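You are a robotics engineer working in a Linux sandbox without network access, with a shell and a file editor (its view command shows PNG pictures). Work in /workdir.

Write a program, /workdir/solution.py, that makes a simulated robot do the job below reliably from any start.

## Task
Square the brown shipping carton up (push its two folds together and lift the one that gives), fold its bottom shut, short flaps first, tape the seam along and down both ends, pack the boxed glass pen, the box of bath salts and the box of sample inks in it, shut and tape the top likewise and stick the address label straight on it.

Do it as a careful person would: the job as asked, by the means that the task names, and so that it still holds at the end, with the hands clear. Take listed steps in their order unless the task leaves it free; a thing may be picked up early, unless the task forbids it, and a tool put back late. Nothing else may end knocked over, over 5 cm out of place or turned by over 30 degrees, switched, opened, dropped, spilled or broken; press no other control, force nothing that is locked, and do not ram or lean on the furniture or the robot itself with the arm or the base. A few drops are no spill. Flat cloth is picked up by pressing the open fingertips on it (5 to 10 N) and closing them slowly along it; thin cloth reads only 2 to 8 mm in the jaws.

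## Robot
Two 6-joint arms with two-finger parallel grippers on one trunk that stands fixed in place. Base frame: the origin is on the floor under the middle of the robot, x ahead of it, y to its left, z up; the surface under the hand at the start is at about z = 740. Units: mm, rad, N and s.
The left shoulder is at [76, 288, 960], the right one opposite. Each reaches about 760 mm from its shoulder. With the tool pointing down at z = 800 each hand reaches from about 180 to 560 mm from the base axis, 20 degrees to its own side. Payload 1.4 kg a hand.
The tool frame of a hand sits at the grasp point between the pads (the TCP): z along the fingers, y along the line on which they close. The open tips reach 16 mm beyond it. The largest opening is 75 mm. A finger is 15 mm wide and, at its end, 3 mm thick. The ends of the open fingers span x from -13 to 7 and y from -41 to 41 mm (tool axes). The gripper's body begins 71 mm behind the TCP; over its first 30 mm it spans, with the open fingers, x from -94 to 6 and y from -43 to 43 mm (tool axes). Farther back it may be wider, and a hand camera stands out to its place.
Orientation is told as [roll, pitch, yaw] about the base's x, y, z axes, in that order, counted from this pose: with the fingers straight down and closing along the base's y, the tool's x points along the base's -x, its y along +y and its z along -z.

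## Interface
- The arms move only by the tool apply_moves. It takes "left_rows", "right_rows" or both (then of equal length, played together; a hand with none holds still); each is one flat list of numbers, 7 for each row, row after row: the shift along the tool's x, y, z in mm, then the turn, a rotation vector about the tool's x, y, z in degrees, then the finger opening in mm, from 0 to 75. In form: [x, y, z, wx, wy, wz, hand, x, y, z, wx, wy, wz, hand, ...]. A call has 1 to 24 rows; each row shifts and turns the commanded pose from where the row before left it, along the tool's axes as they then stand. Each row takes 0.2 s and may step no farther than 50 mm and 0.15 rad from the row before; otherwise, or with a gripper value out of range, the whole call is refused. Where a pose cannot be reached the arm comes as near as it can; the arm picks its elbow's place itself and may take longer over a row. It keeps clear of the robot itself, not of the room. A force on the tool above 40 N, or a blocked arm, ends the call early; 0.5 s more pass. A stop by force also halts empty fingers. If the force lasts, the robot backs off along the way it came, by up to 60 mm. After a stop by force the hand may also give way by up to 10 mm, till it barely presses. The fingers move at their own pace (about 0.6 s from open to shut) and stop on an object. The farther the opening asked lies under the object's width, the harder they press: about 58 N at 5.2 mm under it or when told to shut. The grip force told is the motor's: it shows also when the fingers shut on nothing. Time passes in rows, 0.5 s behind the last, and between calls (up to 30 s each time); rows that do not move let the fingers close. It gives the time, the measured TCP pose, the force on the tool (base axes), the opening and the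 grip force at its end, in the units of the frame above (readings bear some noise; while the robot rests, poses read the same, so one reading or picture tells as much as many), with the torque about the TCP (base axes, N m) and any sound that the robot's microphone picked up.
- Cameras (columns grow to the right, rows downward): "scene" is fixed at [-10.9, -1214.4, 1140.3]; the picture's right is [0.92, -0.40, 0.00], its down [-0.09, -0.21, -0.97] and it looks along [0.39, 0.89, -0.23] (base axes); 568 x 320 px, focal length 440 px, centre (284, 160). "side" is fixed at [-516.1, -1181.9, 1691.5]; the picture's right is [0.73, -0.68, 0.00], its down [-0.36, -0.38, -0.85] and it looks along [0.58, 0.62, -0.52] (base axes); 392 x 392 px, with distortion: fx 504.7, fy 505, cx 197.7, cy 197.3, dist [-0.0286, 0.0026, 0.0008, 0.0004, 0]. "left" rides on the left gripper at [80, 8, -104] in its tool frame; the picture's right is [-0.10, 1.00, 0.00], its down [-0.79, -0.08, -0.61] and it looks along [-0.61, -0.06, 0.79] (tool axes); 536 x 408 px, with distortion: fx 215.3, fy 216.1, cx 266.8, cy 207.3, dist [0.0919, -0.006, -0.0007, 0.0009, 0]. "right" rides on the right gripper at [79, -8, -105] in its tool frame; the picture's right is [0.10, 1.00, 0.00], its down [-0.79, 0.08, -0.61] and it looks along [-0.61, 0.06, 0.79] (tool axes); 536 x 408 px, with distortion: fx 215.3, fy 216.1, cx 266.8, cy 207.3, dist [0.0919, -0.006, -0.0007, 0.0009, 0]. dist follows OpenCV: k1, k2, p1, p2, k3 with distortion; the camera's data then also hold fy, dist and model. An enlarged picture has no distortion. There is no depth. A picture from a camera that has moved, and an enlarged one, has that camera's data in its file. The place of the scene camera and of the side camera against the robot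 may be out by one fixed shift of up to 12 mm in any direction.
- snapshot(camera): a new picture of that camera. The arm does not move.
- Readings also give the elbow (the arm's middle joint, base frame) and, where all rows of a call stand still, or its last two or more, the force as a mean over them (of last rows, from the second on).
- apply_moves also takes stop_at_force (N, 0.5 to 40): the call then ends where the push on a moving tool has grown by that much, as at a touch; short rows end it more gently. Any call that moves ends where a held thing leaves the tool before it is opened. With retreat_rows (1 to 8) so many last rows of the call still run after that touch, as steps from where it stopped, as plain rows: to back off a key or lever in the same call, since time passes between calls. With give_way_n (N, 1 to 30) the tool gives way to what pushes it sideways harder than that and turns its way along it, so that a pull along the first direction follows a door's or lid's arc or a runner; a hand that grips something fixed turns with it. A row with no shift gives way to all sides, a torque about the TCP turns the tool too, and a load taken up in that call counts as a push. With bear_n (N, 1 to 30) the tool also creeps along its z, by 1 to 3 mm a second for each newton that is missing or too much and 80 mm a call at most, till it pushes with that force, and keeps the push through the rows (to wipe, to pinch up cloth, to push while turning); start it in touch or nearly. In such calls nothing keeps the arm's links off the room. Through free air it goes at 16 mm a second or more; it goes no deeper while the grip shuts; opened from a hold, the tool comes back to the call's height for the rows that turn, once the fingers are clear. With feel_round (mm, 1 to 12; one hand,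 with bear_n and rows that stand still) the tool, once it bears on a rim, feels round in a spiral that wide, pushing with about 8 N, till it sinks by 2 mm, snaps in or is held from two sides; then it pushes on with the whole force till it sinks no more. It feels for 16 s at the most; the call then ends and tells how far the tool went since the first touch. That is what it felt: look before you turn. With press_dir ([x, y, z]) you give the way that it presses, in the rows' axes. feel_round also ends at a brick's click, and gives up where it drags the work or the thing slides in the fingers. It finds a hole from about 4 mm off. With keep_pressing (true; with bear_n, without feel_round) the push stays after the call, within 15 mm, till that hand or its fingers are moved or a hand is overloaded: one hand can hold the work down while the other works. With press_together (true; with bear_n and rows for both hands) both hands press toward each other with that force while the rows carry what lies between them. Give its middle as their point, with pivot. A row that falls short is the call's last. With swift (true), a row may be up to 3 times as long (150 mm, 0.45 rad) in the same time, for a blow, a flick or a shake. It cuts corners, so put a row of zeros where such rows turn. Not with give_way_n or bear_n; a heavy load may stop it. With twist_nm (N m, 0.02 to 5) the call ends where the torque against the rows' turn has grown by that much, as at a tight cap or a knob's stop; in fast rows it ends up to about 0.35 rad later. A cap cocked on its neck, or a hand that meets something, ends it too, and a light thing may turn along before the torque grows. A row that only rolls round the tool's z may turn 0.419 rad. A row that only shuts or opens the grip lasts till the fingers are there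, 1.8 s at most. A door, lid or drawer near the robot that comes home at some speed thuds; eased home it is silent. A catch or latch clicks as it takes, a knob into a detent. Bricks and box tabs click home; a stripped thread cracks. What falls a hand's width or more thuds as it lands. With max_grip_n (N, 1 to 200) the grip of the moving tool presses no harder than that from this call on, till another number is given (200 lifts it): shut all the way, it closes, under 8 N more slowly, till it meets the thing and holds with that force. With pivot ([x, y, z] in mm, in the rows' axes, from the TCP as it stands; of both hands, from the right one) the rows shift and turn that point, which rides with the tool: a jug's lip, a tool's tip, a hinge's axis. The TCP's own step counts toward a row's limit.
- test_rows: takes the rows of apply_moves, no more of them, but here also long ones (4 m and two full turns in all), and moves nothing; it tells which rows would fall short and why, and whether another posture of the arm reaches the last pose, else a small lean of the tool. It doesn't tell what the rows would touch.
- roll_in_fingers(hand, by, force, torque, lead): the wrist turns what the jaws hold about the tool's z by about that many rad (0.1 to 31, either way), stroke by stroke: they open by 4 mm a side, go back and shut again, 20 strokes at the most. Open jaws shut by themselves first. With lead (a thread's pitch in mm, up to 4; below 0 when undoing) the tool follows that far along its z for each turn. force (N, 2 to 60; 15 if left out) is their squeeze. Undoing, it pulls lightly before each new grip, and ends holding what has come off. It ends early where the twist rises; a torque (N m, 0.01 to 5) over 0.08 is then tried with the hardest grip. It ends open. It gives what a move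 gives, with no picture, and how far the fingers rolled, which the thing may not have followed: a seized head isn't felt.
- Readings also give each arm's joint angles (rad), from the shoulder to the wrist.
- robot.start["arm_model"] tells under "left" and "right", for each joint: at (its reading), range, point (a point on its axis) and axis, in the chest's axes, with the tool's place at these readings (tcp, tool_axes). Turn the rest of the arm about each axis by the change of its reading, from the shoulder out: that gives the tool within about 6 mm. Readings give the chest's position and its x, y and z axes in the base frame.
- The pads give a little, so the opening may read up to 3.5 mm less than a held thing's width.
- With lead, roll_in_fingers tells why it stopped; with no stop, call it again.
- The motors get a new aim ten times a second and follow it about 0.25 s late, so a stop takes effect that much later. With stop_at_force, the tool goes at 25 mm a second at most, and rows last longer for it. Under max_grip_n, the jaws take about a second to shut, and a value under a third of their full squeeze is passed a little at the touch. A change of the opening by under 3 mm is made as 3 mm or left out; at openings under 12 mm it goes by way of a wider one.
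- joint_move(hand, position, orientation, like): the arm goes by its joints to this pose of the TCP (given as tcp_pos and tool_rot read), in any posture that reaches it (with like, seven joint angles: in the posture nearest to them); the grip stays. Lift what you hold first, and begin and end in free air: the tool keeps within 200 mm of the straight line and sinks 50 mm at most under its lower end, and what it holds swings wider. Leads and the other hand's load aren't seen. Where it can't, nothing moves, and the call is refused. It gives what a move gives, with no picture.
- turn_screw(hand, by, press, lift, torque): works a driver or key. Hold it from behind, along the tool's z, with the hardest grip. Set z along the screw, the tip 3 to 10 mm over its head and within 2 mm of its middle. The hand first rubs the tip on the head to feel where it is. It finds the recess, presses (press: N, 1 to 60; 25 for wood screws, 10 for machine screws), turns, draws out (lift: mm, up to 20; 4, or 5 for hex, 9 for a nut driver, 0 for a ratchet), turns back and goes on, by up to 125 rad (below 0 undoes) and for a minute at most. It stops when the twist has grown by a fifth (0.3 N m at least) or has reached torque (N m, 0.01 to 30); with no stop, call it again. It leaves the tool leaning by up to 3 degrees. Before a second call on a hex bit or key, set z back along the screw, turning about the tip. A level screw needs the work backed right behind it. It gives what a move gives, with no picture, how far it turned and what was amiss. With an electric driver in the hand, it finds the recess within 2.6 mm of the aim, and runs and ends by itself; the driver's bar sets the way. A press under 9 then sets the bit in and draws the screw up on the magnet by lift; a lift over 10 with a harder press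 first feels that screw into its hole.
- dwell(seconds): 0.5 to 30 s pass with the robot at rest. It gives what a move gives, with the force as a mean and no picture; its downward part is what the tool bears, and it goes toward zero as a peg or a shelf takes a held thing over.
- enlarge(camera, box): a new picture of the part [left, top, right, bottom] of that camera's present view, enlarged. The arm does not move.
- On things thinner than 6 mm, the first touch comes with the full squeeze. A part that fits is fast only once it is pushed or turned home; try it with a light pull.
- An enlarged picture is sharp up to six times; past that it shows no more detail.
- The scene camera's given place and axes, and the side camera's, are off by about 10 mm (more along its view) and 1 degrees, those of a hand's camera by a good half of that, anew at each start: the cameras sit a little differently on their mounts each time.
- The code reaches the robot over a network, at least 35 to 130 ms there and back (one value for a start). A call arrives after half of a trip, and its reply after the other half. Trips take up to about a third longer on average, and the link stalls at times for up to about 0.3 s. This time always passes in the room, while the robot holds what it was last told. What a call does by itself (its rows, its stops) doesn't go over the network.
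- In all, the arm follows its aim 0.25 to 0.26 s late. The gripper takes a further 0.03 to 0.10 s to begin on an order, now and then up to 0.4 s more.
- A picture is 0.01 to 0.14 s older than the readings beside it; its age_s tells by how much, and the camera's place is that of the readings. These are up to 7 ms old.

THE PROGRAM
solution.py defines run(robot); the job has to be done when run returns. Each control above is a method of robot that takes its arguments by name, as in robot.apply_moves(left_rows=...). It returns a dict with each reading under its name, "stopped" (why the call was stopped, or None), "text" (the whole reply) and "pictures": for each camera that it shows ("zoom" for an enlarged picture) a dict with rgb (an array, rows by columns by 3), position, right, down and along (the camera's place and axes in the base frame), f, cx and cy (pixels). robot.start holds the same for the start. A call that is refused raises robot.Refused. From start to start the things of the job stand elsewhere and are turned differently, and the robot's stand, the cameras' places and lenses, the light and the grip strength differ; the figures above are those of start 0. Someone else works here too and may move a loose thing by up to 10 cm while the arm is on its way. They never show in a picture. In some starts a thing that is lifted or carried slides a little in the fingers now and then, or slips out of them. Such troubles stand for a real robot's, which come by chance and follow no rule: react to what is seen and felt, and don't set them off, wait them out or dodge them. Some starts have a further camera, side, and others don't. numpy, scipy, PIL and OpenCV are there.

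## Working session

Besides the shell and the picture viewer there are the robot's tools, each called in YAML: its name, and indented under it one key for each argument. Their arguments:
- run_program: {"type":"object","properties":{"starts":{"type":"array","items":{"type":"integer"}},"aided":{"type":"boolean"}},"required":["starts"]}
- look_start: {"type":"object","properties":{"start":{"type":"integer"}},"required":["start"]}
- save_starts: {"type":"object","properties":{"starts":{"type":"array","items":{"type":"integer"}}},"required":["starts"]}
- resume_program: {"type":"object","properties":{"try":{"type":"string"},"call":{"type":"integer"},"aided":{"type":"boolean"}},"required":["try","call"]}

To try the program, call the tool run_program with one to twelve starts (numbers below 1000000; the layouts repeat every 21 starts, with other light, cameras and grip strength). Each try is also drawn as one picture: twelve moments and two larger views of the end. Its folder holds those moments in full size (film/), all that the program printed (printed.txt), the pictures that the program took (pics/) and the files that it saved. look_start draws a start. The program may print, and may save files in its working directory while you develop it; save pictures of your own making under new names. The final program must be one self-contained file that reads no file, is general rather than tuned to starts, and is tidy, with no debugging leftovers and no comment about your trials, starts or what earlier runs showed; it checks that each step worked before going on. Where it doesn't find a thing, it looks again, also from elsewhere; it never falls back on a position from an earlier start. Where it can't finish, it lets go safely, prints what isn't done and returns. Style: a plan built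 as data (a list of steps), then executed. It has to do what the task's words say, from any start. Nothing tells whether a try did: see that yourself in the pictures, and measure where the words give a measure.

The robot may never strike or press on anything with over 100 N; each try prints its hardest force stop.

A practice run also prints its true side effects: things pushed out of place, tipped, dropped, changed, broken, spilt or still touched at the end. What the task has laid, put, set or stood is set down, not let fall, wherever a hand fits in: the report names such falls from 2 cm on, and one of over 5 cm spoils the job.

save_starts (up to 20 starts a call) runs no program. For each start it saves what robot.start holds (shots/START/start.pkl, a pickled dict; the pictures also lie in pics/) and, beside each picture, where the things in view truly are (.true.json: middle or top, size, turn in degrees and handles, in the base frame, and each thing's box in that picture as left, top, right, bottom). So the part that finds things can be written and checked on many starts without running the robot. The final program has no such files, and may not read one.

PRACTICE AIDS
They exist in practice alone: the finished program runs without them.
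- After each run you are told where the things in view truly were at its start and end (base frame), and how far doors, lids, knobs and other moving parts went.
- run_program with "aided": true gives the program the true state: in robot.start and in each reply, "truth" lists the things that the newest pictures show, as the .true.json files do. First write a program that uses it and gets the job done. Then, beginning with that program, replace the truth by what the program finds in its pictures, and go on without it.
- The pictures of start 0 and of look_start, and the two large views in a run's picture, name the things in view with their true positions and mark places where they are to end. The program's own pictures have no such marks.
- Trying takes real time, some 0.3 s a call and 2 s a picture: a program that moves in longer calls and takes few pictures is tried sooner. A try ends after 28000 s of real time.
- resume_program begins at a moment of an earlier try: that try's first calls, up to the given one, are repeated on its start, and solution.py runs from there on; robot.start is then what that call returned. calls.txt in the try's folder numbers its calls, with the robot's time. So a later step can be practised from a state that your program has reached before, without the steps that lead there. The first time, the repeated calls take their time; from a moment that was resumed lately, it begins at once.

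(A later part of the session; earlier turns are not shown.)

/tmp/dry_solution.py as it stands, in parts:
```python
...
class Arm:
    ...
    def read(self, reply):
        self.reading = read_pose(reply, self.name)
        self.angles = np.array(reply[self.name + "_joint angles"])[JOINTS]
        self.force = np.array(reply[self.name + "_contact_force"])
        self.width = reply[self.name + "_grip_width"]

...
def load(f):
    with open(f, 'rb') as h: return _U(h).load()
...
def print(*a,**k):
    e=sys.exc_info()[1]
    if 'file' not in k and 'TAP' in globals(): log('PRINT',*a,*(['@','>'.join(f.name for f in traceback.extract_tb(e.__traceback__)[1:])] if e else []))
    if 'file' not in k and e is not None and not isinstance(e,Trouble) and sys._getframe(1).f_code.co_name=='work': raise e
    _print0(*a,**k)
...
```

run_program:
  starts: [200,206,212,218,219,220]
  aided: true

```text
start 200: the program ran to its end; ended at 1799 s after 1127 calls; force stops 0; side effects: none; picture: runs/107_start200/film.png
truly, at the start (base frame, mm): brown shipping carton middle [471.0, -138.0, 742.0], turned -80.0 degrees; boxed glass pen middle [401.0, 271.0, 756.0], turned 113.0 degrees; brown shipping carton inside top [422.0, -146.0, 818.0], turned -80.0 degrees; box of bath salts middle [511.0, 205.0, 760.0], turned -92.0 degrees; box of sample inks middle [597.0, 73.0, 762.0], turned 161.0 degrees; address label middle [604.0, 196.0, 815.0], turned -94.0 degrees; brown shipping carton left bottom flap middle [376.0, -113.0, 748.0], turned to 0.0 degrees (shut 90.0, open 0.0); brown shipping carton front bottom flap middle [379.0, -153.0, 742.0], turned to 0.0 degrees (shut 90.0, open 0.0); brown shipping carton left wall middle [465.0, -98.0, 748.0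], turned to 2.0 degrees (shut 90.0, open 0.0); brown shipping carton back bottom flap middle [403.0, -301.0, 751.0], turned to 0.0 degrees (shut 90.0, open 0.0); brown shipping carton left top flap middle [553.0, -83.0, 748.0], turned to 0.0 degrees (shut 90.0, open 0.0); brown shipping carton front top flap middle [564.0, -122.0, 742.0], turned to 0.0 degrees (shut 90.0, open 0.0); brown shipping carton back wall middle [496.0, -286.0, 751.0], turned to 178.0 degrees (shut 90.0, open 0.0); brown shipping carton right bottom flap middle [414.0, -340.0, 744.0], turned to -0.0 degrees (shut 90.0, open 0.0); brown shipping carton right wall middle [503.0, -326.0, 744.0], turned to 2.0 degrees (shut 90.0, open 0.0); brown shipping carton back top flap middle [589.0, -270.0, 751.0], turned to 0.0 degrees (shut 90.0, open 0.0)
truly, at the end (base frame, mm): brown shipping carton middle [496.0, -126.0, 797.0], turned -50.0 degrees; boxed glass pen middle [473.0, -145.0, 764.0], turned -52.0 degrees; brown shipping carton inside top [437.0, -176.0, 748.0], turned -50.0 degrees; box of bath salts middle [427.0, -185.0, 767.0], turned -50.0 degrees; box of sample inks middle [422.0, -191.0, 810.0], turned 40.0 degrees; address label middle [410.0, -188.0, 855.0], turned -141.0 degrees; brown shipping carton back top flap middle [406.0, -199.0, 853.0], turned to 90.3 degrees (shut 90.0, open 0.0); brown shipping carton back wall middle [377.0, -223.0, 797.0], turned to 89.3 degrees (shut 90.0, open 0.0); brown shipping carton right top flap middle [487.0, -235.0, 848.0], turned to 92.0 degrees (shut 90.0, open 0.0); brown shipping carton left top flap middle [386.0, -115.0, 849.0], turned to 90.7 degrees (shut 90.0, open 0.0); brown shipping carton right wall middle [511.0, -265.0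, 797.0], turned to 90.7 degrees (shut 90.0, open 0.0); brown shipping carton front top flap middle [467.0, -151.0, 853.0], turned to 90.3 degrees (shut 90.0, open 0.0); brown shipping carton back bottom flap middle [406.0, -199.0, 742.0], turned to 90.0 degrees (shut 90.0, open 0.0); brown shipping carton right bottom flap middle [487.0, -235.0, 745.0], turned to 89.7 degrees (shut 90.0, open 0.0); brown shipping carton left wall middle [362.0, -85.0, 797.0], turned to 90.7 degrees (shut 90.0, open 0.0); brown shipping carton left bottom flap middle [386.0, -115.0, 745.0], turned to 89.7 degrees (shut 90.0, open 0.0)
truly, parts that move: brown shipping carton left bottom flap turns from 90 (shut) to 0 (open) degrees: 0 at the start, 0 to 144.5 on the way, 89.7 at the end; brown shipping carton front bottom flap turns from 90 (shut) to 0 (open) degrees: 0 at the start, 0 to 90.6 on the way, 90 at the end; brown shipping carton left wall turns from 90 (shut) to 0 (open) degrees: 2 at the start, 2 to 135 on the way, 90.7 at the end; brown shipping carton back bottom flap turns from 90 (shut) to 0 (open) degrees: 0 at the start, 0 to 90.4 on the way, 90 at the end; brown shipping carton left top flap turns from 90 (shut) to 0 (open) degrees: 0 at the start, -3.2 to 148.9 on the way, 90.7 at the end; brown shipping carton front top flap turns from 90 (shut) to 0 (open) degrees: 0 at the start, -1.6 to 90.4 on the way, 90.3 at the end; brown shipping carton back wall turns from 90 (shut) to 0 (open) degrees: 178 at the start, 45 to 178 on the way, 89.3 at the end; brown shipping carton right bottom flap turns from 90 (shut) to 0 (open) degrees: -0 at the start, -0 to 158.1 on the way, 89.7 at the end
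move the goods out of the way: the inks no longer lies as the grasp needs it
Done.

start 206: the program ran to its end; ended at 1793 s after 1069 calls; force stops 0; side effects: none; picture: runs/107_start206/film.png
truly, at the start (base frame, mm): brown shipping carton middle [412.0, -225.0, 742.0], turned -85.0 degrees; boxed glass pen middle [305.0, 75.0, 756.0], turned -91.0 degrees; brown shipping carton inside top [362.0, -229.0, 818.0], turned -85.0 degrees; box of bath salts middle [408.0, 25.0, 760.0], turned -70.0 degrees; box of sample inks middle [555.0, 118.0, 762.0], turned -104.0 degrees; address label middle [586.0, -68.0, 815.0], turned -67.0 degrees; brown shipping carton left bottom flap middle [319.0, -193.0, 748.0], turned to 0.0 degrees (shut 90.0, open 0.0); brown shipping carton front bottom flap middle [318.0, -233.0, 742.0], turned to 0.0 degrees (shut 90.0, open 0.0); brown shipping carton left wall middle [408.0, -185.0, 748.0], turned to 2.0 degrees (shut 90.0, open 0.0); brown shipping carton back bottom flap middle [331.0, -383.0, 751.0], turned to 0.0 degrees (shut 90.0, open 0.0); brown shipping carton back wall middle [425.0, -374.0, 751.0], turned to 178.0 degrees (shut 90.0, open 0.0); brown shipping carton right bottom flap middle [339.0, -422.0, 744.0], turned to -0.0 degrees (shut 90.0, open 0.0); brown shipping carton left top flap middle [498.0, -177.0, 748.0], turned to 0.0 degrees (shut 90.0, open 0.0); brown shipping carton front top flap middle [505.0, -217.0, 742.0], turned to 0.0 degrees (shut 90.0, open 0.0); brown shipping carton right wall middle [428.0, -415.0, 744.0], turned to 2.0 degrees (shut 90.0, open 0.0); brown shipping carton back top flap middle [518.0, -366.0, 751.0], turned to 0.0 degrees (shut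 90.0, open 0.0)
truly, at the end (base frame, mm): brown shipping carton middle [417.0, -191.0, 797.0], turned -50.0 degrees; boxed glass pen middle [398.0, -209.0, 764.0], turned -51.0 degrees; brown shipping carton inside top [358.0, -240.0, 748.0], turned -50.0 degrees; box of bath salts middle [349.0, -254.0, 767.0], turned -50.0 degrees; box of sample inks middle [346.0, -258.0, 810.0], turned -140.0 degrees; address label middle [339.0, -257.0, 855.0], turned -140.0 degrees; brown shipping carton back top flap middle [332.0, -269.0, 853.0], turned to 90.3 degrees (shut 90.0, open 0.0); brown shipping carton right top flap middle [410.0, -304.0, 849.0], turned to 89.9 degrees (shut 90.0, open 0.0); brown shipping carton back wall middle [303.0, -294.0, 797.0], turned to 92.1 degrees (shut 90.0, open 0.0); brown shipping carton front top flap middle [388.0, -216.0, 853.0], turned to 90.2 degrees (shut 90.0, open 0.0); brown shipping carton left top flap middle [311.0, -181.0, 849.0], turned to 89.9 degrees (shut 90.0, open 0.0); brown shipping carton right wall middle [435.0, -332.0, 797.0], turned to 87.9 degrees (shut 90.0, open 0.0); brown shipping carton back bottom flap middle [332.0, -269.0, 742.0], turned to 90.0 degrees (shut 90.0, open 0.0); brown shipping carton right bottom flap middle [410.0, -304.0, 745.0], turned to 89.7 degrees (shut 90.0, open 0.0); brown shipping carton left wall middle [285.0, -153.0, 797.0], turned to 87.9 degrees (shut 90.0, open 0.0); brown shipping carton left bottom flap middle [311.0, -181.0, 745.0], turned to 89.7 degrees (shut 90.0, open 0.0)
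truly, parts that move: brown shipping carton left bottom flap turns from 90 (shut) to 0 (open) degrees: 0 at the start, 0 to 144.1 on the way, 89.7 at the end; brown shipping carton front bottom flap turns from 90 (shut) to 0 (open) degrees: 0 at the start, 0 to 90.3 on the way, 90 at the end; brown shipping carton left wall turns from 90 (shut) to 0 (open) degrees: 2 at the start, 2 to 135 on the way, 87.9 at the end; brown shipping carton back bottom flap turns from 90 (shut) to 0 (open) degrees: 0 at the start, 0 to 90.3 on the way, 90 at the end; brown shipping carton back wall turns from 90 (shut) to 0 (open) degrees: 178 at the start, 45 to 178 on the way, 92.1 at the end; brown shipping carton right bottom flap turns from 90 (shut) to 0 (open) degrees: -0 at the start, -0 to 153.6 on the way, 89.7 at the end; brown shipping carton left top flap turns from 90 (shut) to 0 (open) degrees: 0 at the start, 0 to 147.5 on the way, 89.9 at the end; brown shipping carton front top flap turns from 90 (shut) to 0 (open) degrees: 0 at the start, -0.4 to 90.3 on the way, 90.2 at the end
move the goods out of the way: a hand has lost what it held
pack the bath salts: a hand has lost what it held
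Done.

start 212: the program ran to its end; ended at 1792 s after 1055 calls; force stops 0; side effects: none; picture: runs/107_start212/film.png
truly, at the start (base frame, mm): brown shipping carton middle [435.0, -143.0, 742.0], turned -103.0 degrees; boxed glass pen middle [244.0, 52.0, 756.0], turned -89.0 degrees; brown shipping carton inside top [387.0, -132.0, 818.0], turned -103.0 degrees; box of bath salts middle [368.0, 183.0, 760.0], turned 29.0 degrees; box of sample inks middle [393.0, 74.0, 762.0], turned -153.0 degrees; address label middle [499.0, 68.0, 815.0], turned -99.0 degrees; brown shipping carton back bottom flap middle [311.0, -269.0, 751.0], turned to 0.0 degrees (shut 90.0, open 0.0); brown shipping carton front bottom flap middle [344.0, -123.0, 742.0], turned to 0.0 degrees (shut 90.0, open 0.0); brown shipping carton back wall middle [403.0, -289.0, 751.0], turned to 178.0 degrees (shut 90.0, open 0.0); brown shipping carton left bottom flap middle [356.0, -85.0, 748.0], turned to 0.0 degrees (shut 90.0, open 0.0); brown shipping carton left wall middle [444.0, -104.0, 748.0], turned to 2.0 degrees (shut 90.0, open 0.0); brown shipping carton back top flap middle [494.0, -310.0, 751.0], turned to 0.0 degrees (shut 90.0, open 0.0); brown shipping carton front top flap middle [527.0, -163.0, 742.0], turned to 0.0 degrees (shut 90.0, open 0.0); brown shipping carton left top flap middle [532.0, -123.0, 748.0], turned to 0.0 degrees (shut 90.0, open 0.0); label feeder middle [524.0, 64.0, 777.0], turned -99.0 degrees; leaflet middle [692.0, -317.0, 873.0], turned -88.0 degrees
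truly, at the end (base frame, mm): brown shipping carton middle [487.0, -120.0, 797.0], turned -52.0 degrees; boxed glass pen middle [465.0, -136.0, 764.0], turned 127.0 degrees; brown shipping carton inside top [426.0, -168.0, 748.0], turned -52.0 degrees; box of bath salts middle [419.0, -174.0, 767.0], turned 127.0 degrees; box of sample inks middle [418.0, -176.0, 810.0], turned -140.0 degrees; address label middle [397.0, -180.0, 855.0], turned -144.0 degrees; brown shipping carton back top flap middle [393.0, -188.0, 853.0], turned to 90.2 degrees (shut 90.0, open 0.0); brown shipping carton back wall middle [363.0, -212.0, 797.0], turned to 88.4 degrees (shut 90.0, open 0.0); brown shipping carton right top flap middle [475.0, -227.0, 849.0], turned to 89.9 degrees (shut 90.0, open 0.0); brown shipping carton right wall middle [497.0, -258.0, 797.0], turned to 91.6 degrees (shut 90.0, open 0.0); brown shipping carton left top flap middle [375.0, -105.0, 849.0], turned to 89.9 degrees (shut 90.0, open 0.0); brown shipping carton front top flap middle [457.0, -144.0, 853.0], turned to 90.2 degrees (shut 90.0, open 0.0); brown shipping carton back bottom flap middle [393.0, -188.0, 742.0], turned to 90.0 degrees (shut 90.0, open 0.0); red tape gun middle [416.0, -601.0, 769.0], turned 0.0 degrees; brown shipping carton left wall middle [353.0, -74.0, 797.0], turned to 91.6 degrees (shut 90.0, open 0.0); label feeder middle [524.0, 64.0, 777.0], turned -99.0 degrees
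truly, parts that move: brown shipping carton back bottom flap turns from 90 (shut) to 0 (open) degrees: 0 at the start, -1.4 to 90 on the way, 90 at the end; brown shipping carton front bottom flap turns from 90 (shut) to 0 (open) degrees: 0 at the start, -1.4 to 90.4 on the way, 90 at the end; brown shipping carton back wall turns from 90 (shut) to 0 (open) degrees: 178 at the start, 45 to 178 on the way, 88.4 at the end; brown shipping carton left bottom flap turns from 90 (shut) to 0 (open) degrees: 0 at the start, 0 to 149.4 on the way, 89.7 at the end; brown shipping carton left wall turns from 90 (shut) to 0 (open) degrees: 2 at the start, 2 to 135 on the way, 91.6 at the end; brown shipping carton back top flap turns from 90 (shut) to 0 (open) degrees: 0 at the start, -1.8 to 90.3 on the way, 90.2 at the end; brown shipping carton front top flap turns from 90 (shut) to 0 (open) degrees: 0 at the start, -0.2 to 90.3 on the way, 90.2 at the end; brown shipping carton left top flap turns from 90 (shut) to 0 (open) degrees: 0 at the start, 0 to 147.7 on the way, 89.9 at the end
Done.

start 218: the program ran to its end; ended at 1553 s after 965 calls; force stops 0; side effects: none; picture: runs/107_start218/film.png
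truly, at the start (base frame, mm): brown shipping carton middle [441.0, -200.0, 742.0], turned -69.0 degrees; boxed glass pen middle [366.0, 121.0, 756.0], turned -86.0 degrees; brown shipping carton inside top [395.0, -218.0, 818.0], turned -69.0 degrees; box of bath salts middle [471.0, 168.0, 760.0], turned 174.0 degrees; box of sample inks middle [463.0, 37.0, 762.0], turned 16.0 degrees; address label middle [606.0, 124.0, 815.0], turned -71.0 degrees; brown shipping carton left bottom flap middle [343.0, -195.0, 748.0], turned to 0.0 degrees (shut 90.0, open 0.0); brown shipping carton front bottom flap middle [353.0, -234.0, 742.0], turned to 0.0 degrees (shut 90.0, open 0.0); brown shipping carton left wall middle [427.0, -163.0, 748.0], turned to 2.0 degrees (shut 90.0, open 0.0); brown shipping carton back bottom flap middle [407.0, -374.0, 751.0], turned to 0.0 degrees (shut 90.0, open 0.0); brown shipping carton left top flap middle [511.0, -131.0, 748.0], turned to 0.0 degrees (shut 90.0, open 0.0); brown shipping carton back wall middle [494.0, -340.0, 751.0], turned to 178.0 degrees (shut 90.0, open 0.0); brown shipping carton front top flap middle [529.0, -167.0, 742.0], turned to 0.0 degrees (shut 90.0, open 0.0); brown shipping carton right bottom flap middle [425.0, -410.0, 744.0], turned to -0.0 degrees (shut 90.0, open 0.0); brown shipping carton back top flap middle [582.0, -307.0, 751.0], turned to 0.0 degrees (shut 90.0, open 0.0); red tape gun middle [509.0, -514.0, 769.0], turned 3.0 degrees
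truly, at the end (base frame, mm): brown shipping carton middle [496.0, -120.0, 797.0], turned -51.0 degrees; boxed glass pen middle [474.0, -144.0, 764.0], turned 129.0 degrees; brown shipping carton inside top [436.0, -169.0, 748.0], turned -51.0 degrees; box of bath salts middle [425.0, -185.0, 767.0], turned 128.0 degrees; box of sample inks middle [421.0, -182.0, 810.0], turned -141.0 degrees; address label middle [417.0, -182.0, 855.0], turned -140.0 degrees; brown shipping carton back top flap middle [410.0, -198.0, 853.0], turned to 90.2 degrees (shut 90.0, open 0.0); brown shipping carton back wall middle [380.0, -222.0, 797.0], turned to 92.6 degrees (shut 90.0, open 0.0); brown shipping carton right top flap middle [486.0, -233.0, 849.0], turned to 89.9 degrees (shut 90.0, open 0.0); brown shipping carton right wall middle [511.0, -262.0, 797.0], turned to 87.4 degrees (shut 90.0, open 0.0); brown shipping carton left top flap middle [390.0, -109.0, 849.0], turned to 89.9 degrees (shut 90.0, open 0.0); brown shipping carton front top flap middle [466.0, -145.0, 853.0], turned to 90.2 degrees (shut 90.0, open 0.0); brown shipping carton back bottom flap middle [410.0, -198.0, 742.0], turned to 90.0 degrees (shut 90.0, open 0.0); red tape gun middle [501.0, -516.0, 769.0], turned 3.0 degrees; brown shipping carton right bottom flap middle [486.0, -233.0, 745.0], turned to 89.7 degrees (shut 90.0, open 0.0); brown shipping carton left wall middle [364.0, -81.0, 797.0], turned to 87.4 degrees (shut 90.0, open 0.0)
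truly, parts that move: brown shipping carton left bottom flap turns from 90 (shut) to 0 (open) degrees: 0 at the start, 0 to 143.3 on the way, 89.7 at the end; brown shipping carton front bottom flap turns from 90 (shut) to 0 (open) degrees: 0 at the start, 0 to 90.3 on the way, 90 at the end; brown shipping carton left wall turns from 90 (shut) to 0 (open) degrees: 2 at the start, 2 to 135 on the way, 87.4 at the end; brown shipping carton back bottom flap turns from 90 (shut) to 0 (open) degrees: 0 at the start, 0 to 90.3 on the way, 90 at the end; brown shipping carton left top flap turns from 90 (shut) to 0 (open) degrees: 0 at the start, 0 to 142 on the way, 89.9 at the end; brown shipping carton back wall turns from 90 (shut) to 0 (open) degrees: 178 at the start, 45 to 178 on the way, 92.6 at the end; brown shipping carton front top flap turns from 90 (shut) to 0 (open) degrees: 0 at the start, -0.8 to 90.3 on the way, 90.2 at the end; brown shipping carton right bottom flap turns from 90 (shut) to 0 (open) degrees: -0 at the start, -0 to 149.6 on the way, 89.7 at the end
Done.

start 219: the program ran to its end; ended at 1526 s after 947 calls; force stops 0; side effects: none; picture: runs/107_start219/film.png
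truly, at the start (base frame, mm): brown shipping carton middle [539.0, -157.0, 742.0], turned -101.0 degrees; boxed glass pen middle [524.0, 248.0, 756.0], turned -74.0 degrees; brown shipping carton inside top [490.0, -148.0, 818.0], turned -101.0 degrees; box of bath salts middle [692.0, 233.0, 760.0], turned -124.0 degrees; box of sample inks middle [594.0, 64.0, 762.0], turned -59.0 degrees; address label middle [718.0, 73.0, 815.0], turned -112.0 degrees; brown shipping carton front bottom flap middle [447.0, -139.0, 742.0], turned to 0.0 degrees (shut 90.0, open 0.0); brown shipping carton left bottom flap middle [458.0, -101.0, 748.0], turned to 0.0 degrees (shut 90.0, open 0.0); brown shipping carton back bottom flap middle [419.0, -287.0, 751.0], turned to 0.0 degrees (shut 90.0, open 0.0); brown shipping carton right bottom flap middle [416.0, -327.0, 744.0], turned to -0.0 degrees (shut 90.0, open 0.0); brown shipping carton left wall middle [547.0, -117.0, 748.0], turned to 2.0 degrees (shut 90.0, open 0.0); brown shipping carton back wall middle [511.0, -304.0, 751.0], turned to 178.0 degrees (shut 90.0, open 0.0); brown shipping carton right wall middle [504.0, -344.0, 744.0], turned to 2.0 degrees (shut 90.0, open 0.0); brown shipping carton left top flap middle [635.0, -134.0, 748.0], turned to 0.0 degrees (shut 90.0, open 0.0); brown shipping carton front top flap middle [631.0, -174.0, 742.0], turned to 0.0 degrees (shut 90.0, open 0.0); brown shipping carton back top flap middle [604.0, -321.0, 751.0], turned to 0.0 degrees (shut 90.0, open 0.0)
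truly, at the end (base frame, mm): brown shipping carton middle [535.0, -102.0, 797.0], turned -47.0 degrees; boxed glass pen middle [515.0, -124.0, 764.0], turned -48.0 degrees; brown shipping carton inside top [479.0, -154.0, 748.0], turned -47.0 degrees; box of bath salts middle [469.0, -168.0, 767.0], turned 133.0 degrees; box of sample inks middle [463.0, -169.0, 810.0], turned -137.0 degrees; address label middle [461.0, -179.0, 855.0], turned -136.0 degrees; brown shipping carton back top flap middle [453.0, -183.0, 853.0], turned to 90.3 degrees (shut 90.0, open 0.0); brown shipping carton back wall middle [426.0, -210.0, 797.0], turned to 91.4 degrees (shut 90.0, open 0.0); brown shipping carton right top flap middle [534.0, -214.0, 849.0], turned to 90.6 degrees (shut 90.0, open 0.0); brown shipping carton left top flap middle [427.0, -98.0, 849.0], turned to 90.0 degrees (shut 90.0, open 0.0); brown shipping carton back bottom flap middle [453.0, -183.0, 742.0], turned to 90.0 degrees (shut 90.0, open 0.0); brown shipping carton front top flap middle [507.0, -128.0, 853.0], turned to 90.2 degrees (shut 90.0, open 0.0); brown shipping carton right wall middle [560.0, -241.0, 797.0], turned to 88.6 degrees (shut 90.0, open 0.0); brown shipping carton left wall middle [400.0, -71.0, 797.0], turned to 88.6 degrees (shut 90.0, open 0.0); brown shipping carton right bottom flap middle [534.0, -214.0, 745.0], turned to 89.7 degrees (shut 90.0, open 0.0); brown shipping carton left bottom flap middle [427.0, -98.0, 745.0], turned to 89.7 degrees (shut 90.0, open 0.0)
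truly, parts that move: brown shipping carton front bottom flap turns from 90 (shut) to 0 (open) degrees: 0 at the start, 0 to 90.3 on the way, 90 at the end; brown shipping carton left bottom flap turns from 90 (shut) to 0 (open) degrees: 0 at the start, 0 to 146.8 on the way, 89.7 at the end; brown shipping carton back bottom flap turns from 90 (shut) to 0 (open) degrees: 0 at the start, 0 to 90.3 on the way, 90 at the end; brown shipping carton right bottom flap turns from 90 (shut) to 0 (open) degrees: -0 at the start, -0 to 148.2 on the way, 89.7 at the end; brown shipping carton left wall turns from 90 (shut) to 0 (open) degrees: 2 at the start, 2 to 135 on the way, 88.6 at the end; brown shipping carton back wall turns from 90 (shut) to 0 (open) degrees: 178 at the start, 45 to 178 on the way, 91.4 at the end; brown shipping carton right wall turns from 90 (shut) to 0 (open) degrees: 2 at the start, 2 to 135 on the way, 88.6 at the end; brown shipping carton left top flap turns from 90 (shut) to 0 (open) degrees: 0 at the start, 0 to 147.2 on the way, 90 at the end
Done.

start 220: the program ran to its end; ended at 1692 s after 975 calls; force stops 0; side effects: none; picture: runs/107_start220/film.png
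truly, at the start (base frame, mm): brown shipping carton middle [373.0, -196.0, 742.0], turned -72.0 degrees; boxed glass pen middle [239.0, 122.0, 756.0], turned -89.0 degrees; brown shipping carton inside top [326.0, -211.0, 818.0], turned -72.0 degrees; box of bath salts middle [382.0, 143.0, 760.0], turned 139.0 degrees; box of sample inks middle [345.0, -2.0, 762.0], turned -133.0 degrees; address label middle [510.0, 115.0, 815.0], turned -110.0 degrees; brown shipping carton back wall middle [419.0, -339.0, 751.0], turned to 178.0 degrees (shut 90.0, open 0.0); brown shipping carton back bottom flap middle [329.0, -367.0, 751.0], turned to 0.0 degrees (shut 90.0, open 0.0); brown shipping carton front bottom flap middle [283.0, -225.0, 742.0], turned to 0.0 degrees (shut 90.0, open 0.0); brown shipping carton left wall middle [360.0, -158.0, 748.0], turned to 2.0 degrees (shut 90.0, open 0.0); brown shipping carton left bottom flap middle [275.0, -185.0, 748.0], turned to 0.0 degrees (shut 90.0, open 0.0); brown shipping carton right wall middle [431.0, -377.0, 744.0], turned to 2.0 degrees (shut 90.0, open 0.0); brown shipping carton back top flap middle [508.0, -310.0, 751.0], turned to 0.0 degrees (shut 90.0, open 0.0); brown shipping carton right bottom flap middle [345.0, -404.0, 744.0], turned to -0.0 degrees (shut 90.0, open 0.0); brown shipping carton front top flap middle [462.0, -167.0, 742.0], turned to 0.0 degrees (shut 90.0, open 0.0); brown shipping carton left top flap middle [446.0, -130.0, 748.0], turned to 0.0 degrees (shut 90.0, open 0.0)
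truly, at the end (base frame, mm): brown shipping carton middle [500.0, -122.0, 797.0], turned -50.0 degrees; boxed glass pen middle [478.0, -138.0, 764.0], turned -52.0 degrees; brown shipping carton inside top [441.0, -171.0, 748.0], turned -50.0 degrees; box of bath salts middle [427.0, -183.0, 767.0], turned -51.0 degrees; address label middle [415.0, -185.0, 855.0], turned -141.0 degrees; brown shipping carton back top flap middle [410.0, -195.0, 853.0], turned to 90.2 degrees (shut 90.0, open 0.0); brown shipping carton back wall middle [381.0, -219.0, 797.0], turned to 89.5 degrees (shut 90.0, open 0.0); brown shipping carton right top flap middle [491.0, -231.0, 849.0], turned to 89.9 degrees (shut 90.0, open 0.0); red tape gun middle [448.0, -529.0, 769.0], turned 10.0 degrees; brown shipping carton left top flap middle [389.0, -110.0, 849.0], turned to 89.9 degrees (shut 90.0, open 0.0); brown shipping carton right wall middle [515.0, -260.0, 797.0], turned to 90.5 degrees (shut 90.0, open 0.0); brown shipping carton front top flap middle [470.0, -146.0, 853.0], turned to 90.2 degrees (shut 90.0, open 0.0); brown shipping carton back bottom flap middle [410.0, -195.0, 742.0], turned to 90.0 degrees (shut 90.0, open 0.0); brown shipping carton left wall middle [365.0, -81.0, 797.0], turned to 90.5 degrees (shut 90.0, open 0.0); label feeder middle [535.0, 106.0, 777.0], turned -109.0 degrees; brown shipping carton left bottom flap middle [389.0, -110.0, 745.0], turned to 89.7 degrees (shut 90.0, open 0.0)
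truly, parts that move: brown shipping carton back wall turns from 90 (shut) to 0 (open) degrees: 178 at the start, 45 to 178 on the way, 89.5 at the end; brown shipping carton back bottom flap turns from 90 (shut) to 0 (open) degrees: 0 at the start, 0 to 90.3 on the way, 90 at the end; brown shipping carton front bottom flap turns from 90 (shut) to 0 (open) degrees: 0 at the start, 0 to 90.3 on the way, 90 at the end; brown shipping carton left wall turns from 90 (shut) to 0 (open) degrees: 2 at the start, 2 to 135 on the way, 90.5 at the end; brown shipping carton left bottom flap turns from 90 (shut) to 0 (open) degrees: 0 at the start, 0 to 145.9 on the way, 89.7 at the end; brown shipping carton right wall turns from 90 (shut) to 0 (open) degrees: 2 at the start, 2 to 135 on the way, 90.5 at the end; brown shipping carton back top flap turns from 90 (shut) to 0 (open) degrees: 0 at the start, -1.8 to 90.3 on the way, 90.2 at the end; brown shipping carton right bottom flap turns from 90 (shut) to 0 (open) degrees: -0 at the start, -0 to 145.6 on the way, 89.7 at the end
stand the carton bottom up: the hands cannot turn the carton over
Done.
```

```bash
cd /workdir; grep -H "PRINT\|AID\|IMPATIENT\|FAILED\|taped\|true.*BAD" runs/107_*/log.txt | cut -c6-260
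```

```text
107_start200/log.txt:65 153s PRINT move the goods out of the way: the inks no longer lies as the grasp needs it @ clear_goods>move_goods>move>take>hover>first
107_start200/log.txt:412 721s   taped False
107_start200/log.txt:536 913s   true [427.3, -154.8, 48.7] up-1.00 c90.8 [90,95,90,90] [1,0,0,0] BAD
107_start200/log.txt:536 913s   AID
107_start200/log.txt:545 929s   taped True
107_start200/log.txt:1014 1635s   taped True
107_start200/log.txt:1127 1799s PRINT Done.
107_start206/log.txt:68 155s PRINT move the goods out of the way: a hand has lost what it held @ clear_goods>move_goods>move>take>straight>play
107_start206/log.txt:446 772s   taped True
107_start206/log.txt:598 1067s PRINT pack the bath salts: a hand has lost what it held @ pack>move_goods>move>set_down>travel>play
107_start206/log.txt:934 1565s   taped True
107_start206/log.txt:1069 1793s PRINT Done.
107_start212/log.txt:430 785s   taped True
107_start212/log.txt:928 1600s   taped True
107_start212/log.txt:1055 1792s PRINT Done.
107_start218/log.txt:439 738s   taped True
107_start218/log.txt:863 1397s   taped True
107_start218/log.txt:965 1553s PRINT Done.
107_start219/log.txt:398 689s   taped True
107_start219/log.txt:841 1366s   taped True
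107_start219/log.txt:947 1526s PRINT Done.
107_start220/log.txt:195 405s   true [388.6, -279.2, 4.2] up-0.00 c92.6 [0,0,0,0] [0,0,0,0] BAD
107_start220/log.txt:214 458s PRINT stand the carton bottom up: the hands cannot turn the carton over @ turn_over>first
107_start220/log.txt:459 864s   taped True
107_start220/log.txt:873 1527s   taped True
107_start220/log.txt:975 1692s PRINT Done.
```

```bash
cd /workdir && awk '$1>=296 && $1<=546' runs/107_start200/log.txt | cut -c1-200 | grep -v "\. roller" ; echo; awk '$1>=170 && $1<=260' runs/107_start220/log.txt | cut -c1-200
```

```text
296 546s   . borne 9.9 [-5.2, -4.5, -4.6] [4.6, 3.9, -14.0] l[-1.6 -6.2 -3. ] r[0.7 0.2 5. ] | [439.5, -164.3, 44.5] up-1.00 c90.9 [91,96,40,93] [0,0,2,0]
297 548s   . borne 10.3 [-4.4, -3.8, -5.1] [4.2, 3.6, -14.0] l[ 1.5 -3.4 -1.4] r[1.1 0.3 5. ] | [440.1, -163.9, 44.4] up-1.00 c90.9 [91,96,45,93] [-1,0,3,0]
298 548s   . borne 10.8 [-3.8, -3.2, -5.8] [3.6, 3.1, -14.0] l[-7.  -3.4 -5.1] r[1.6 0.5 5.1] | [440.3, -163.8, 44.4] up-1.00 c90.9 [91,96,59,93] [-1,0,3,0]
299 550s   . borne 11.2 [-2.7, -2.4, -5.4] [2.9, 2.5, -14.0] l[-5.9 -1.4 -4.1] r[1.9 0.6 5.4] | [441.1, -163.1, 44.4] up-1.00 c90.9 [91,96,64,93] [-2,0,4,0]
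300 550s   . borne 11.7 [-1.7, -1.5, -4.6] [2.1, 1.8, -14.0] l[-4.6 -0.6 -0.9] r[ 1.8 -0.3  5.1] | [441.1, -163.1, 44.4] up-1.00 c90.9 [91,96,68,93] [-2,0,4,0]
301 551s   . borne 12.1 [-1.0, -0.8, -4.2] [1.2, 1.1, -14.0] l[3.2 1.7 4. ] r[ 1.5 -0.5  4.5] | [441.1, -163.1, 44.4] up-1.00 c90.9 [91,96,69,93] [-2,0,4,0]
302 552s   . borne 12.6 [-0.5, -0.5, -4.1] [0.6, 0.5, -14.0] l[9.1 0.  7.6] r[ 1.3 -0.6  5. ] | [441.0, -163.1, 44.4] up-1.00 c90.9 [91,96,72,93] [-2,0,4,0]
303 553s   . borne 12.6 [-0.6, -0.5, -4.7] [0.6, 0.5, -14.0] l[7.9 0.9 1.9] r[ 1.3 -0.6  5. ] | [441.1, -163.1, 44.4] up-1.00 c90.9 [91,96,78,93] [-2,0,4,0]
304 554s   . borne 13.0 [-0.0, -0.0, -4.5] [0.0, 0.0, -14.0] l[8.8 1.9 2.6] r[ 0.9 -1.1  4.3] | [441.0, -163.1, 44.4] up-1.00 c90.9 [91,96,85,93] [-2,0,4,0]
306 558s   . borne 13.0 [-0.0, -0.0, -4.7] [0.0, 0.0, -14.0] l[8.7 1.9 0.4] r[ 0.9 -1.1  4.3] | [441.0, -163.1, 44.4] up-1.00 c90.9 [91,96,87,93] [-2,0,4,0]
308 561s   . borne 13.0 [-0.0, -0.0, -4.7] [0.0, 0.0, -14.0] l[ 8.1  1.3 -0.8] r[ 0.9 -1.1  4.3] | [441.1, -163.1, 44.4] up-1.00 c90.9 [91,96,88,93] [-2,0,4,0]
310 565s   . borne 13.0 [-0.0, -0.0, -4.7] [0.0, 0.0, -14.0] l[ 8.1  1.3 -0.8] r[ 0.9 -1.1  4.3] | [441.0, -163.1, 44.3] up-1.00 c91.0 [91,96,88,93] [-2,0,4,0]
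311 568s   . folded 13.0 l[ 7.9  1.6 -1.7] r[ 0.9 -1.1  4.3] | [441.0, -163.1, 44.3] up-1.00 c91.0 [91,96,89,93] [-2,0,4,0]
321 581s   seen [439.7, -161.9, 44.5] up-1.00 c93.2 [54,91,52,83] [-2,-1,4,2] cpu1
321 581s   true [439.1, -164.8, 44.4] up-1.00 c90.9 [53,96,52,88] [0,0,2,0] 
321 581s   end True cpu7
321 581s CHECKPOINT s12
321 581s STEP 12 tape the bottom
327 592s   relook 1 tape gun [ 387.  -680.4] 22 err [ 2.3 -9.1  5.2] 0.4 tilt 0 BAD
333 598s   grasp0 tape gun [-0.6  0.1 -0.2] [-0.1  0.1 -0. ] w 22.0 true-old [-4.9  7.7 -3.8] 0
335 600s   grasp tape gun [ 0.2 -0.1 -0.6] [-0.1  0.   0. ] w 22.0 true-old [-6.1  7.1 -4.2] 0
338 608s   grasp tape gun [ 3.8 -0.3  1.5] [-0.  -1.1  0.1] w 22.0 true-old [-0.8  2.9 -6.1] 95
341 614s   . arrived l[-0.7 -0.  -0.7] r[ 0.3  2.7 11. ] | [439.1, -164.8, 44.3] up-1.00 c90.9 [53,96,52,88] [0,0,2,0]
350 626s   >>  ['heard: rip']
354 631s   >>  ['heard: rip']
356 635s   >>  ['heard: snap, rip']
360 646s   >>  ['heard: rip']
364 652s   . arrived l[ 0.7 -0.4 -0.9] r[-1.5  3.5  6.3] | [428.8, -160.2, 43.7] up-1.00 c90.8 [90,96,90,91] [0,0,2,0]
365 654s   >>  ['heard: snap']
365 654s   . braced l[ 2.2  1.8 -2.3] r[-1.5  3.5  6.3] | [430.7, -161.3, 43.7] up-1.00 c90.8 [90,96,90,91] [0,0,2,0]
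386 689s   grasp tape gun [ 4.8 -0.2  2.4] [-0.  -1.3  0.2] w 22.0 true-old [-2.5  7.6 -6.1] 3
392 696s   relook 1 tape gun [ 387.  -680.3] 21 err [ 2.  -7.7  4.7] 1.1 tilt 0 
396 702s   seen [433.5, -159.7, 47.3] up-1.00 c90.5 [90,90,90,90] [3,0,2,-1] cpu1
396 702s   true [434.3, -158.6, 46.6] up-1.00 c90.8 [90,96,90,90] [1,0,0,0] 
412 721s   taped False
416 728s   seen [432.3, -158.8, 47.1] up-1.00 c90.9 [90,90,90,90] [1,0,2,1] cpu1
416 728s   true [434.3, -158.6, 46.6] up-1.00 c90.8 [90,96,90,90] [1,0,0,0] 
424 744s   relook 1 tape gun [ 388.  -680.4] 21 err [ 2.8 -8.1  5.1] 1.2 tilt 0 
433 752s   grasp0 tape gun [-0.9 -0.1 -0.1] [-0.1 -0.5  0.2] w 22.0 true-old [-3.9  7.6 -3.7] 0
435 754s   grasp tape gun [-0.1 -0.1 -1.6] [-0.1 -1.   0.2] w 22.0 true-old [-5.   7.8 -4.5] 0
438 762s   grasp tape gun [-1.2 -0.2 -0.9] [-0.2 -1.8  0.1] w 22.0 true-old [-2.1  0.1 -4.3] 92
444 770s   . arrived l[ 1.7 -0.5  0.4] r[0.1 1.  5.2] | [434.3, -158.6, 46.6] up-1.00 c90.8 [90,96,90,90] [1,0,0,0]
453 782s   >>  ['heard: rip']
454 784s   >>  ['heard: rip']
455 786s   >>  ['heard: rip']
458 788s   >>  ['heard: rip']
459 791s   >>  ['heard: rip']
463 802s   >>  ['heard: rip, rip, rip']
468 808s   . arrived l[-1.5  0.3  1.7] r[-1.4  4.3  9.4] | [420.9, -155.5, 45.4] up-1.00 c90.8 [90,95,90,91] [1,0,1,0]
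469 811s   . braced l[ 0.2  0.7 -2.2] r[-1.3  4.4  9.6] | [423.1, -156.8, 45.5] up-1.00 c90.8 [90,95,90,91] [1,0,0,0]
470 812s   >>  ['heard: rip']
475 818s   >>  ['heard: rip']
476 820s   >>  ['heard: rip']
477 821s   >>  ['heard: snap']
485 839s   grasp tape gun [ 0.9  0.4 -1.8] [-0.  -0.2  0.3] w 22.0 true-old [-5.2  6.9 -4.4] 2
493 847s   relook 1 tape gun [ 386.4 -684.7] 24 err [ 1.8 -8.3  4.7] 0.7 tilt 0 
536 913s   seen None cpu23
536 913s   true [427.3, -154.8, 48.7] up-1.00 c90.8 [90,95,90,90] [1,0,0,0] BAD
536 913s   AID
545 929s   taped True
545 929s   end True cpu31
545 929s CHECKPOINT s13
545 929s STEP 13 stand the carton upright

170 328s   . bent 54.0 l[ 1.7 -3.9 -0.3] r[-1.   2.8 -0.8] | [388.9, -264.2, 5.5] up-0.00 c53.2 [0,0,0,0] [0,0,0,0]
171 334s   . bent 116.0 l[ 1.4 -2.6 -1. ] r[-1.5  8.6 -5.1] | [380.7, -180.5, 5.5] up0.01 c120.8 [0,0,0,0] [0,0,0,0]
173 351s   . bent 62.0 l[ 0.7 -0.6 -1.8] r[-0.1 -0.4 -0.8] | [387.6, -240.8, 5.8] up0.00 c73.4 [0,0,0,0] [0,0,0,0]
177 355s   seen [390.2, -241.4, 5.6] up0.00 c74.2 [0,3,-1,1] [0,2,1,2] cpu0
177 355s   true [387.5, -240.8, 5.8] up-0.00 c73.4 [0,0,0,0] [0,0,0,0] 
177 355s   end True cpu1
177 355s CHECKPOINT s8
177 355s STEP 8 square the carton
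182 363s   . arrived l[-0.1  0.2  0.1] r[0.8 0.1 0.1] | [387.7, -257.3, 5.9] up-0.00 c65.7 [0,0,0,0] [0,0,0,0]
183 365s   . bent 74.2 l[-0.9 -0.4 -0.8] r[-0.2 -1.2  3.1] | [387.8, -258.2, 5.8] up-0.00 c64.7 [0,0,0,0] [0,0,0,0]
187 373s   . bent 114.0 l[-0.1 -0.1 -0.4] r[-0.4 19.5  6.4] | [381.4, -194.4, 5.5] up-0.00 c118.7 [0,0,0,0] [0,0,0,0]
188 376s   . bent 114.0 l[-2.2 -2.6  3.1] r[-0.1 15.5  3.4] | [382.3, -201.3, 5.2] up-0.00 c120.7 [0,0,0,0] [0,0,0,0]
189 380s   . bent 136.0 l[-1.3 -3.5  3.9] r[  2.1 -21.5   4. ] | [382.0, -211.5, 4.6] up0.00 c135.0 [0,0,0,0] [0,0,0,0]
191 400s   . bent 90.0 l[-0.3 -4.   3.1] r[2.8 2.1 1. ] | [388.6, -279.0, 4.3] up-0.00 c92.7 [0,0,0,0] [0,0,0,0]
195 405s   seen [390.3, -271.2, 4.6] up0.00 c84.5 [-2,2,0,-3] [0,1,1,4] cpu2
195 405s   true [388.6, -279.2, 4.2] up-0.00 c92.6 [0,0,0,0] [0,0,0,0] BAD
201 416s   . arrived l[-0.   0.1 -0.4] r[-0.1 -0.1 -0.8] | [388.6, -279.2, 4.2] up-0.00 c92.6 [0,0,0,0] [0,0,0,0]
202 418s   . bent 84.5 l[ 1.  -1.4 -0.6] r[ 0.5 -0.9 -3.2] | [388.6, -279.2, 4.2] up-0.00 c92.6 [0,0,0,0] [0,0,0,0]
206 426s   . bent 114.0 l[ 1.  -1.2 -1.5] r[-5.4  3.5 -8. ] | [383.6, -233.6, 3.3] up-0.00 c119.0 [0,0,0,0] [0,0,0,0]
207 430s   . bent 114.0 l[ 0.7 -1.2  2.5] r[-5.   1.8 -8.3] | [383.7, -233.7, 3.3] up-0.00 c119.1 [0,0,0,0] [0,0,0,0]
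208 433s   . bent 136.0 l[ 0.7 -1.2  2.5] r[ -2.  -11.8   0.5] | [382.8, -217.0, 3.4] up-0.00 c135.0 [0,0,0,0] [0,0,0,0]
210 454s   . bent 90.0 l[ 1.  -2.5  5.4] r[ 0.7 -1.2 -1.2] | [386.4, -266.9, 3.4] up-0.00 c92.2 [0,0,0,0] [0,0,0,0]
214 458s   seen [389.2, -266.2, 4.0] up0.00 c92.1 [0,2,-1,0] [0,0,0,3] cpu0
214 458s   true [386.4, -266.9, 3.4] up-0.00 c92.2 [0,0,0,0] [0,0,0,0] 
214 458s   end True cpu4
214 458s CHECKPOINT s9
214 458s STEP 9 stand the carton bottom up
214 458s PRINT stand the carton bottom up: the hands cannot turn the carton over @ turn_over>first
226 502s   . arrived l[ 0.3 -0.7  2.6] r[-0.5 -0.4  0.4] | [386.4, -266.9, 3.4] up-0.00 c92.2 [0,0,0,0] [0,0,0,0]
228 505s   . clamped l[-0.4 -1.6  0.7] r[ 0.1  0.9 -1.7] | [387.0, -266.2, 4.2] up0.00 c92.2 [0,0,0,0] [0,0,0,0]
230 514s   . carried l[ 3.3 -2.9  8.9] r[-1.5  2.4  2.6] | [400.0, -265.4, -7.1] up-1.00 c92.1 [0,0,0,0] [0,0,0,0]
236 528s   seen [402.9, -268.2, -6.1] up-1.00 c91.5 [0,2,2,1] [-1,-1,0,1] cpu1
236 528s   true [399.8, -266.9, -6.1] up-1.00 c92.0 [0,0,0,0] [0,0,1,0] 
236 528s   end True cpu21
236 528s CHECKPOINT s10
236 528s STEP 10 fold the short flaps of the bottom
242 542s   . arrived l[ 0.7 -0.3 -0. ] r[-0.1  1.5  2.2] | [399.8, -266.9, -6.1] up-1.00 c92.0 [0,0,0,0] [0,0,1,0]
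243 543s   . borne 0.0 [0.0, 0.0, 0.0] [0.0, 0.0, 0.0] l[ 0.7  0.3 -1.2] r[-1.2  0.5  0.3] | [399.8, -267.8, -6.1] up-1.00 c92.0 [0,0,0,0] [0,0,1,0]
244 544s   . borne 0.5 [-0.0, -0.1, 0.0] [-0.0, -0.1, 0.0] l[ 0.4  0.5 -4. ] r[-0.9 -0.9 -1.2] | [401.4, -256.9, -5.5] up-1.00 c91.9 [0,0,0,0] [0,0,1,0]
245 545s   . borne 1.0 [-0.0, -0.3, 0.1] [0.0, 0.1, 0.0] l[-0.1  0.2 -0.1] r[-1.4 -0.3  0. ] | [402.6, -244.1, -5.1] up-1.00 c91.8 [0,0,0,0] [0,0,1,0]
246 546s   . borne 1.5 [-0.0, -0.3, 0.1] [0.0, 0.2, 0.0] l[ 1.   0.5 -0.2] r[-1.5  0.1  0.1] | [404.0, -231.8, -3.9] up-1.00 c91.8 [0,0,0,0] [0,0,1,0]
247 547s   . borne 2.0 [-0.0, -0.5, 0.1] [0.0, 0.2, 0.0] l[ 0.8 -0.6  0.1] r[-0.7 -0.6  0. ] | [406.6, -220.1, -1.6] up-1.00 c91.7 [0,0,0,0] [0,0,1,0]
248 548s   . borne 2.5 [-0.0, -0.3, 0.1] [0.0, 0.4, 0.0] l[ 0.2 -0.7 -0.5] r[-0.8 -0.3 -0.1] | [408.3, -207.3, -0.3] up-1.00 c91.7 [0,0,0,0] [0,0,1,0]
249 549s   . borne 3.0 [0.0, -0.1, 0.1] [-0.0, 0.4, 0.0] l[ 1.2 -0.6 -0.3] r[-1.5 -0.6 -1.3] | [410.0, -194.3, 1.0] up-1.00 c91.7 [0,0,0,0] [0,0,1,0]
250 550s   . borne 3.5 [-0.0, 0.1, 0.1] [-0.0, 0.6, 0.0] l[ 0.3  0.9 -0.4] r[-1.5  0.5 -2. ] | [410.0, -180.8, 2.4] up-1.00 c91.7 [0,0,0,0] [0,0,1,0]
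251 551s   . borne 4.0 [0.0, -0.2, 0.1] [-0.0, 0.5, 0.0] l[ 1.2  0.5 -0.9] r[-0.2  0.5 -1.9] | [411.6, -168.3, 3.7] up-1.00 c91.6 [0,0,0,0] [0,0,1,0]
251 551s   . pushed l[ 1.2  0.5 -0.9] r[-0.2  0.5 -1.9] | [411.6, -168.3, 3.7] up-1.00 c91.6 [0,0,0,0] [0,0,1,0]
257 564s   seen [415.7, -166.9, 4.1] up-1.00 c91.5 [1,1,0,2] [-1,-3,1,2] cpu1
257 564s   true [411.6, -168.1, 3.7] up-1.00 c91.6 [0,0,0,0] [0,0,1,0] 
```

```bash
cd /workdir && python3 - <<'EOF'
exec(open('/workdir/tools/lib.py').read())
c=load('/workdir/runs/107_start200/cases/0536_carton.pkl'); print(c['looks'])
for g in c['guesses']: print(g.site,g.corner,g.flaps)
EOF
cat tools/looks.py; grep -n "def expect" -A28 src/handling.py
```

```text
[495, 497, 499, 501, 503, 505, 507, 509, 511, 513, 515, 517, 519, 521, 523, 525, 526, 528, 529, 531, 532, 534, 536]
[ 432.3 -158.8   47.1] 90.94046681799182 {('front', 1): np.float64(0.5167911834837977), ('front', -1): 90, ('right', 1): np.float64(0.0), ('right', -1): 90, ('back', 1): np.float64(2.4016441645812217), ('back', -1): 90, ('left', 1): np.float64(0.9783239540747725), ('left', -1): 90}
[ 432.3 -158.8   47.1] 90.94046681799182 {('front', 1): np.float64(0.5167911834837977), ('front', -1): np.float64(89.99678497769305), ('right', 1): np.float64(0.0), ('right', -1): np.float64(89.99969539077945), ('back', 1): np.float64(2.4016441645812217), ('back', -1): np.float64(89.99599359592209), ('left', 1): np.float64(0.9783239540747725), ('left', -1): np.float64(89.99926694975079)}
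# looks.py RUN n1 n2 ... : sheet of saved looks -> /tmp/m.png
import sys
exec(open('/workdir/tools/lib.py').read())
d=glob.glob('/workdir/runs/'+sys.argv[1])[0]; ns=[int(a) for a in sys.argv[2:]]
sheet([load(f'{d}/looks/{n:04d}.pkl').rgb.astype(np.uint8) for n in ns],min(len(ns),int(os.environ.get('C',2))))
139:    def expect(self, carton, *alternatives, bent=()):
140-        """Notes what the carton should be like after the next action, what else it may be like, and which flaps are bent."""
141-        self.guesses, self.bent = [carton, self.carton, *alternatives], bent
142-
143-    def has_room(self, stages, margin=3.0):
144-        """Whether the carton keeps clear of all other things in these stages."""
145-        def apart(boxes, others):
146-            points = np.vstack([other.skeleton() for other in others])
147-            return all(box.distance(points).min() > max(margin - self.rig.squeeze, 1) for box in boxes)
148-
149-        ours = [box for stage in stages for box in ([stage.hull()] if stage.corner < 100 else stage.boxes())]
150-        return apart(ours, self.rig.besides("carton")) and apart(self.rig.besides("carton"), ours)
151-
152-    def go_to(self, ways, grips=None):
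153-        """Takes the hands through free air to where their ways begin."""
154-        self.rig.fingers(grips or dict.fromkeys(ways, 0))
155-        self.rig.gather({arm: way.qs[0] for arm, way in ways.items()})
156-        self.rig.settle(*ways, within=1.2)
157-        self.note("arrived")
158-
159-    def plan_touches(self, tracks, stages, leans, away=((20, 0), (20, 0)), **limits):
160-        """Ways for the closed fingertips along rows of points and normals, leaning by so much at most.
161-
162-        They begin and end away from the surface: off it and above it by the first of these pairs, and by the others in turn."""
163-        rows = [0, *range(len(stages)), *[-1] * (len(away) - 1)]
164-        offs, heights = np.array([away[0], *[(0, 0)] * len(stages), *away[1:]]).T
165-        wishes, touched = {}, [[TABLE_TOP, *stages[row].boxes()] for row in rows]
166-        for arm, track in tracks.items():
167-            points, normals = np.array(track)[rows].swapaxes(0, 1)
```

```bash
cd /workdir && C=3 python3 tools/looks.py 107_start200 495 499 503 497 501 505
```

```text
(no output)
```

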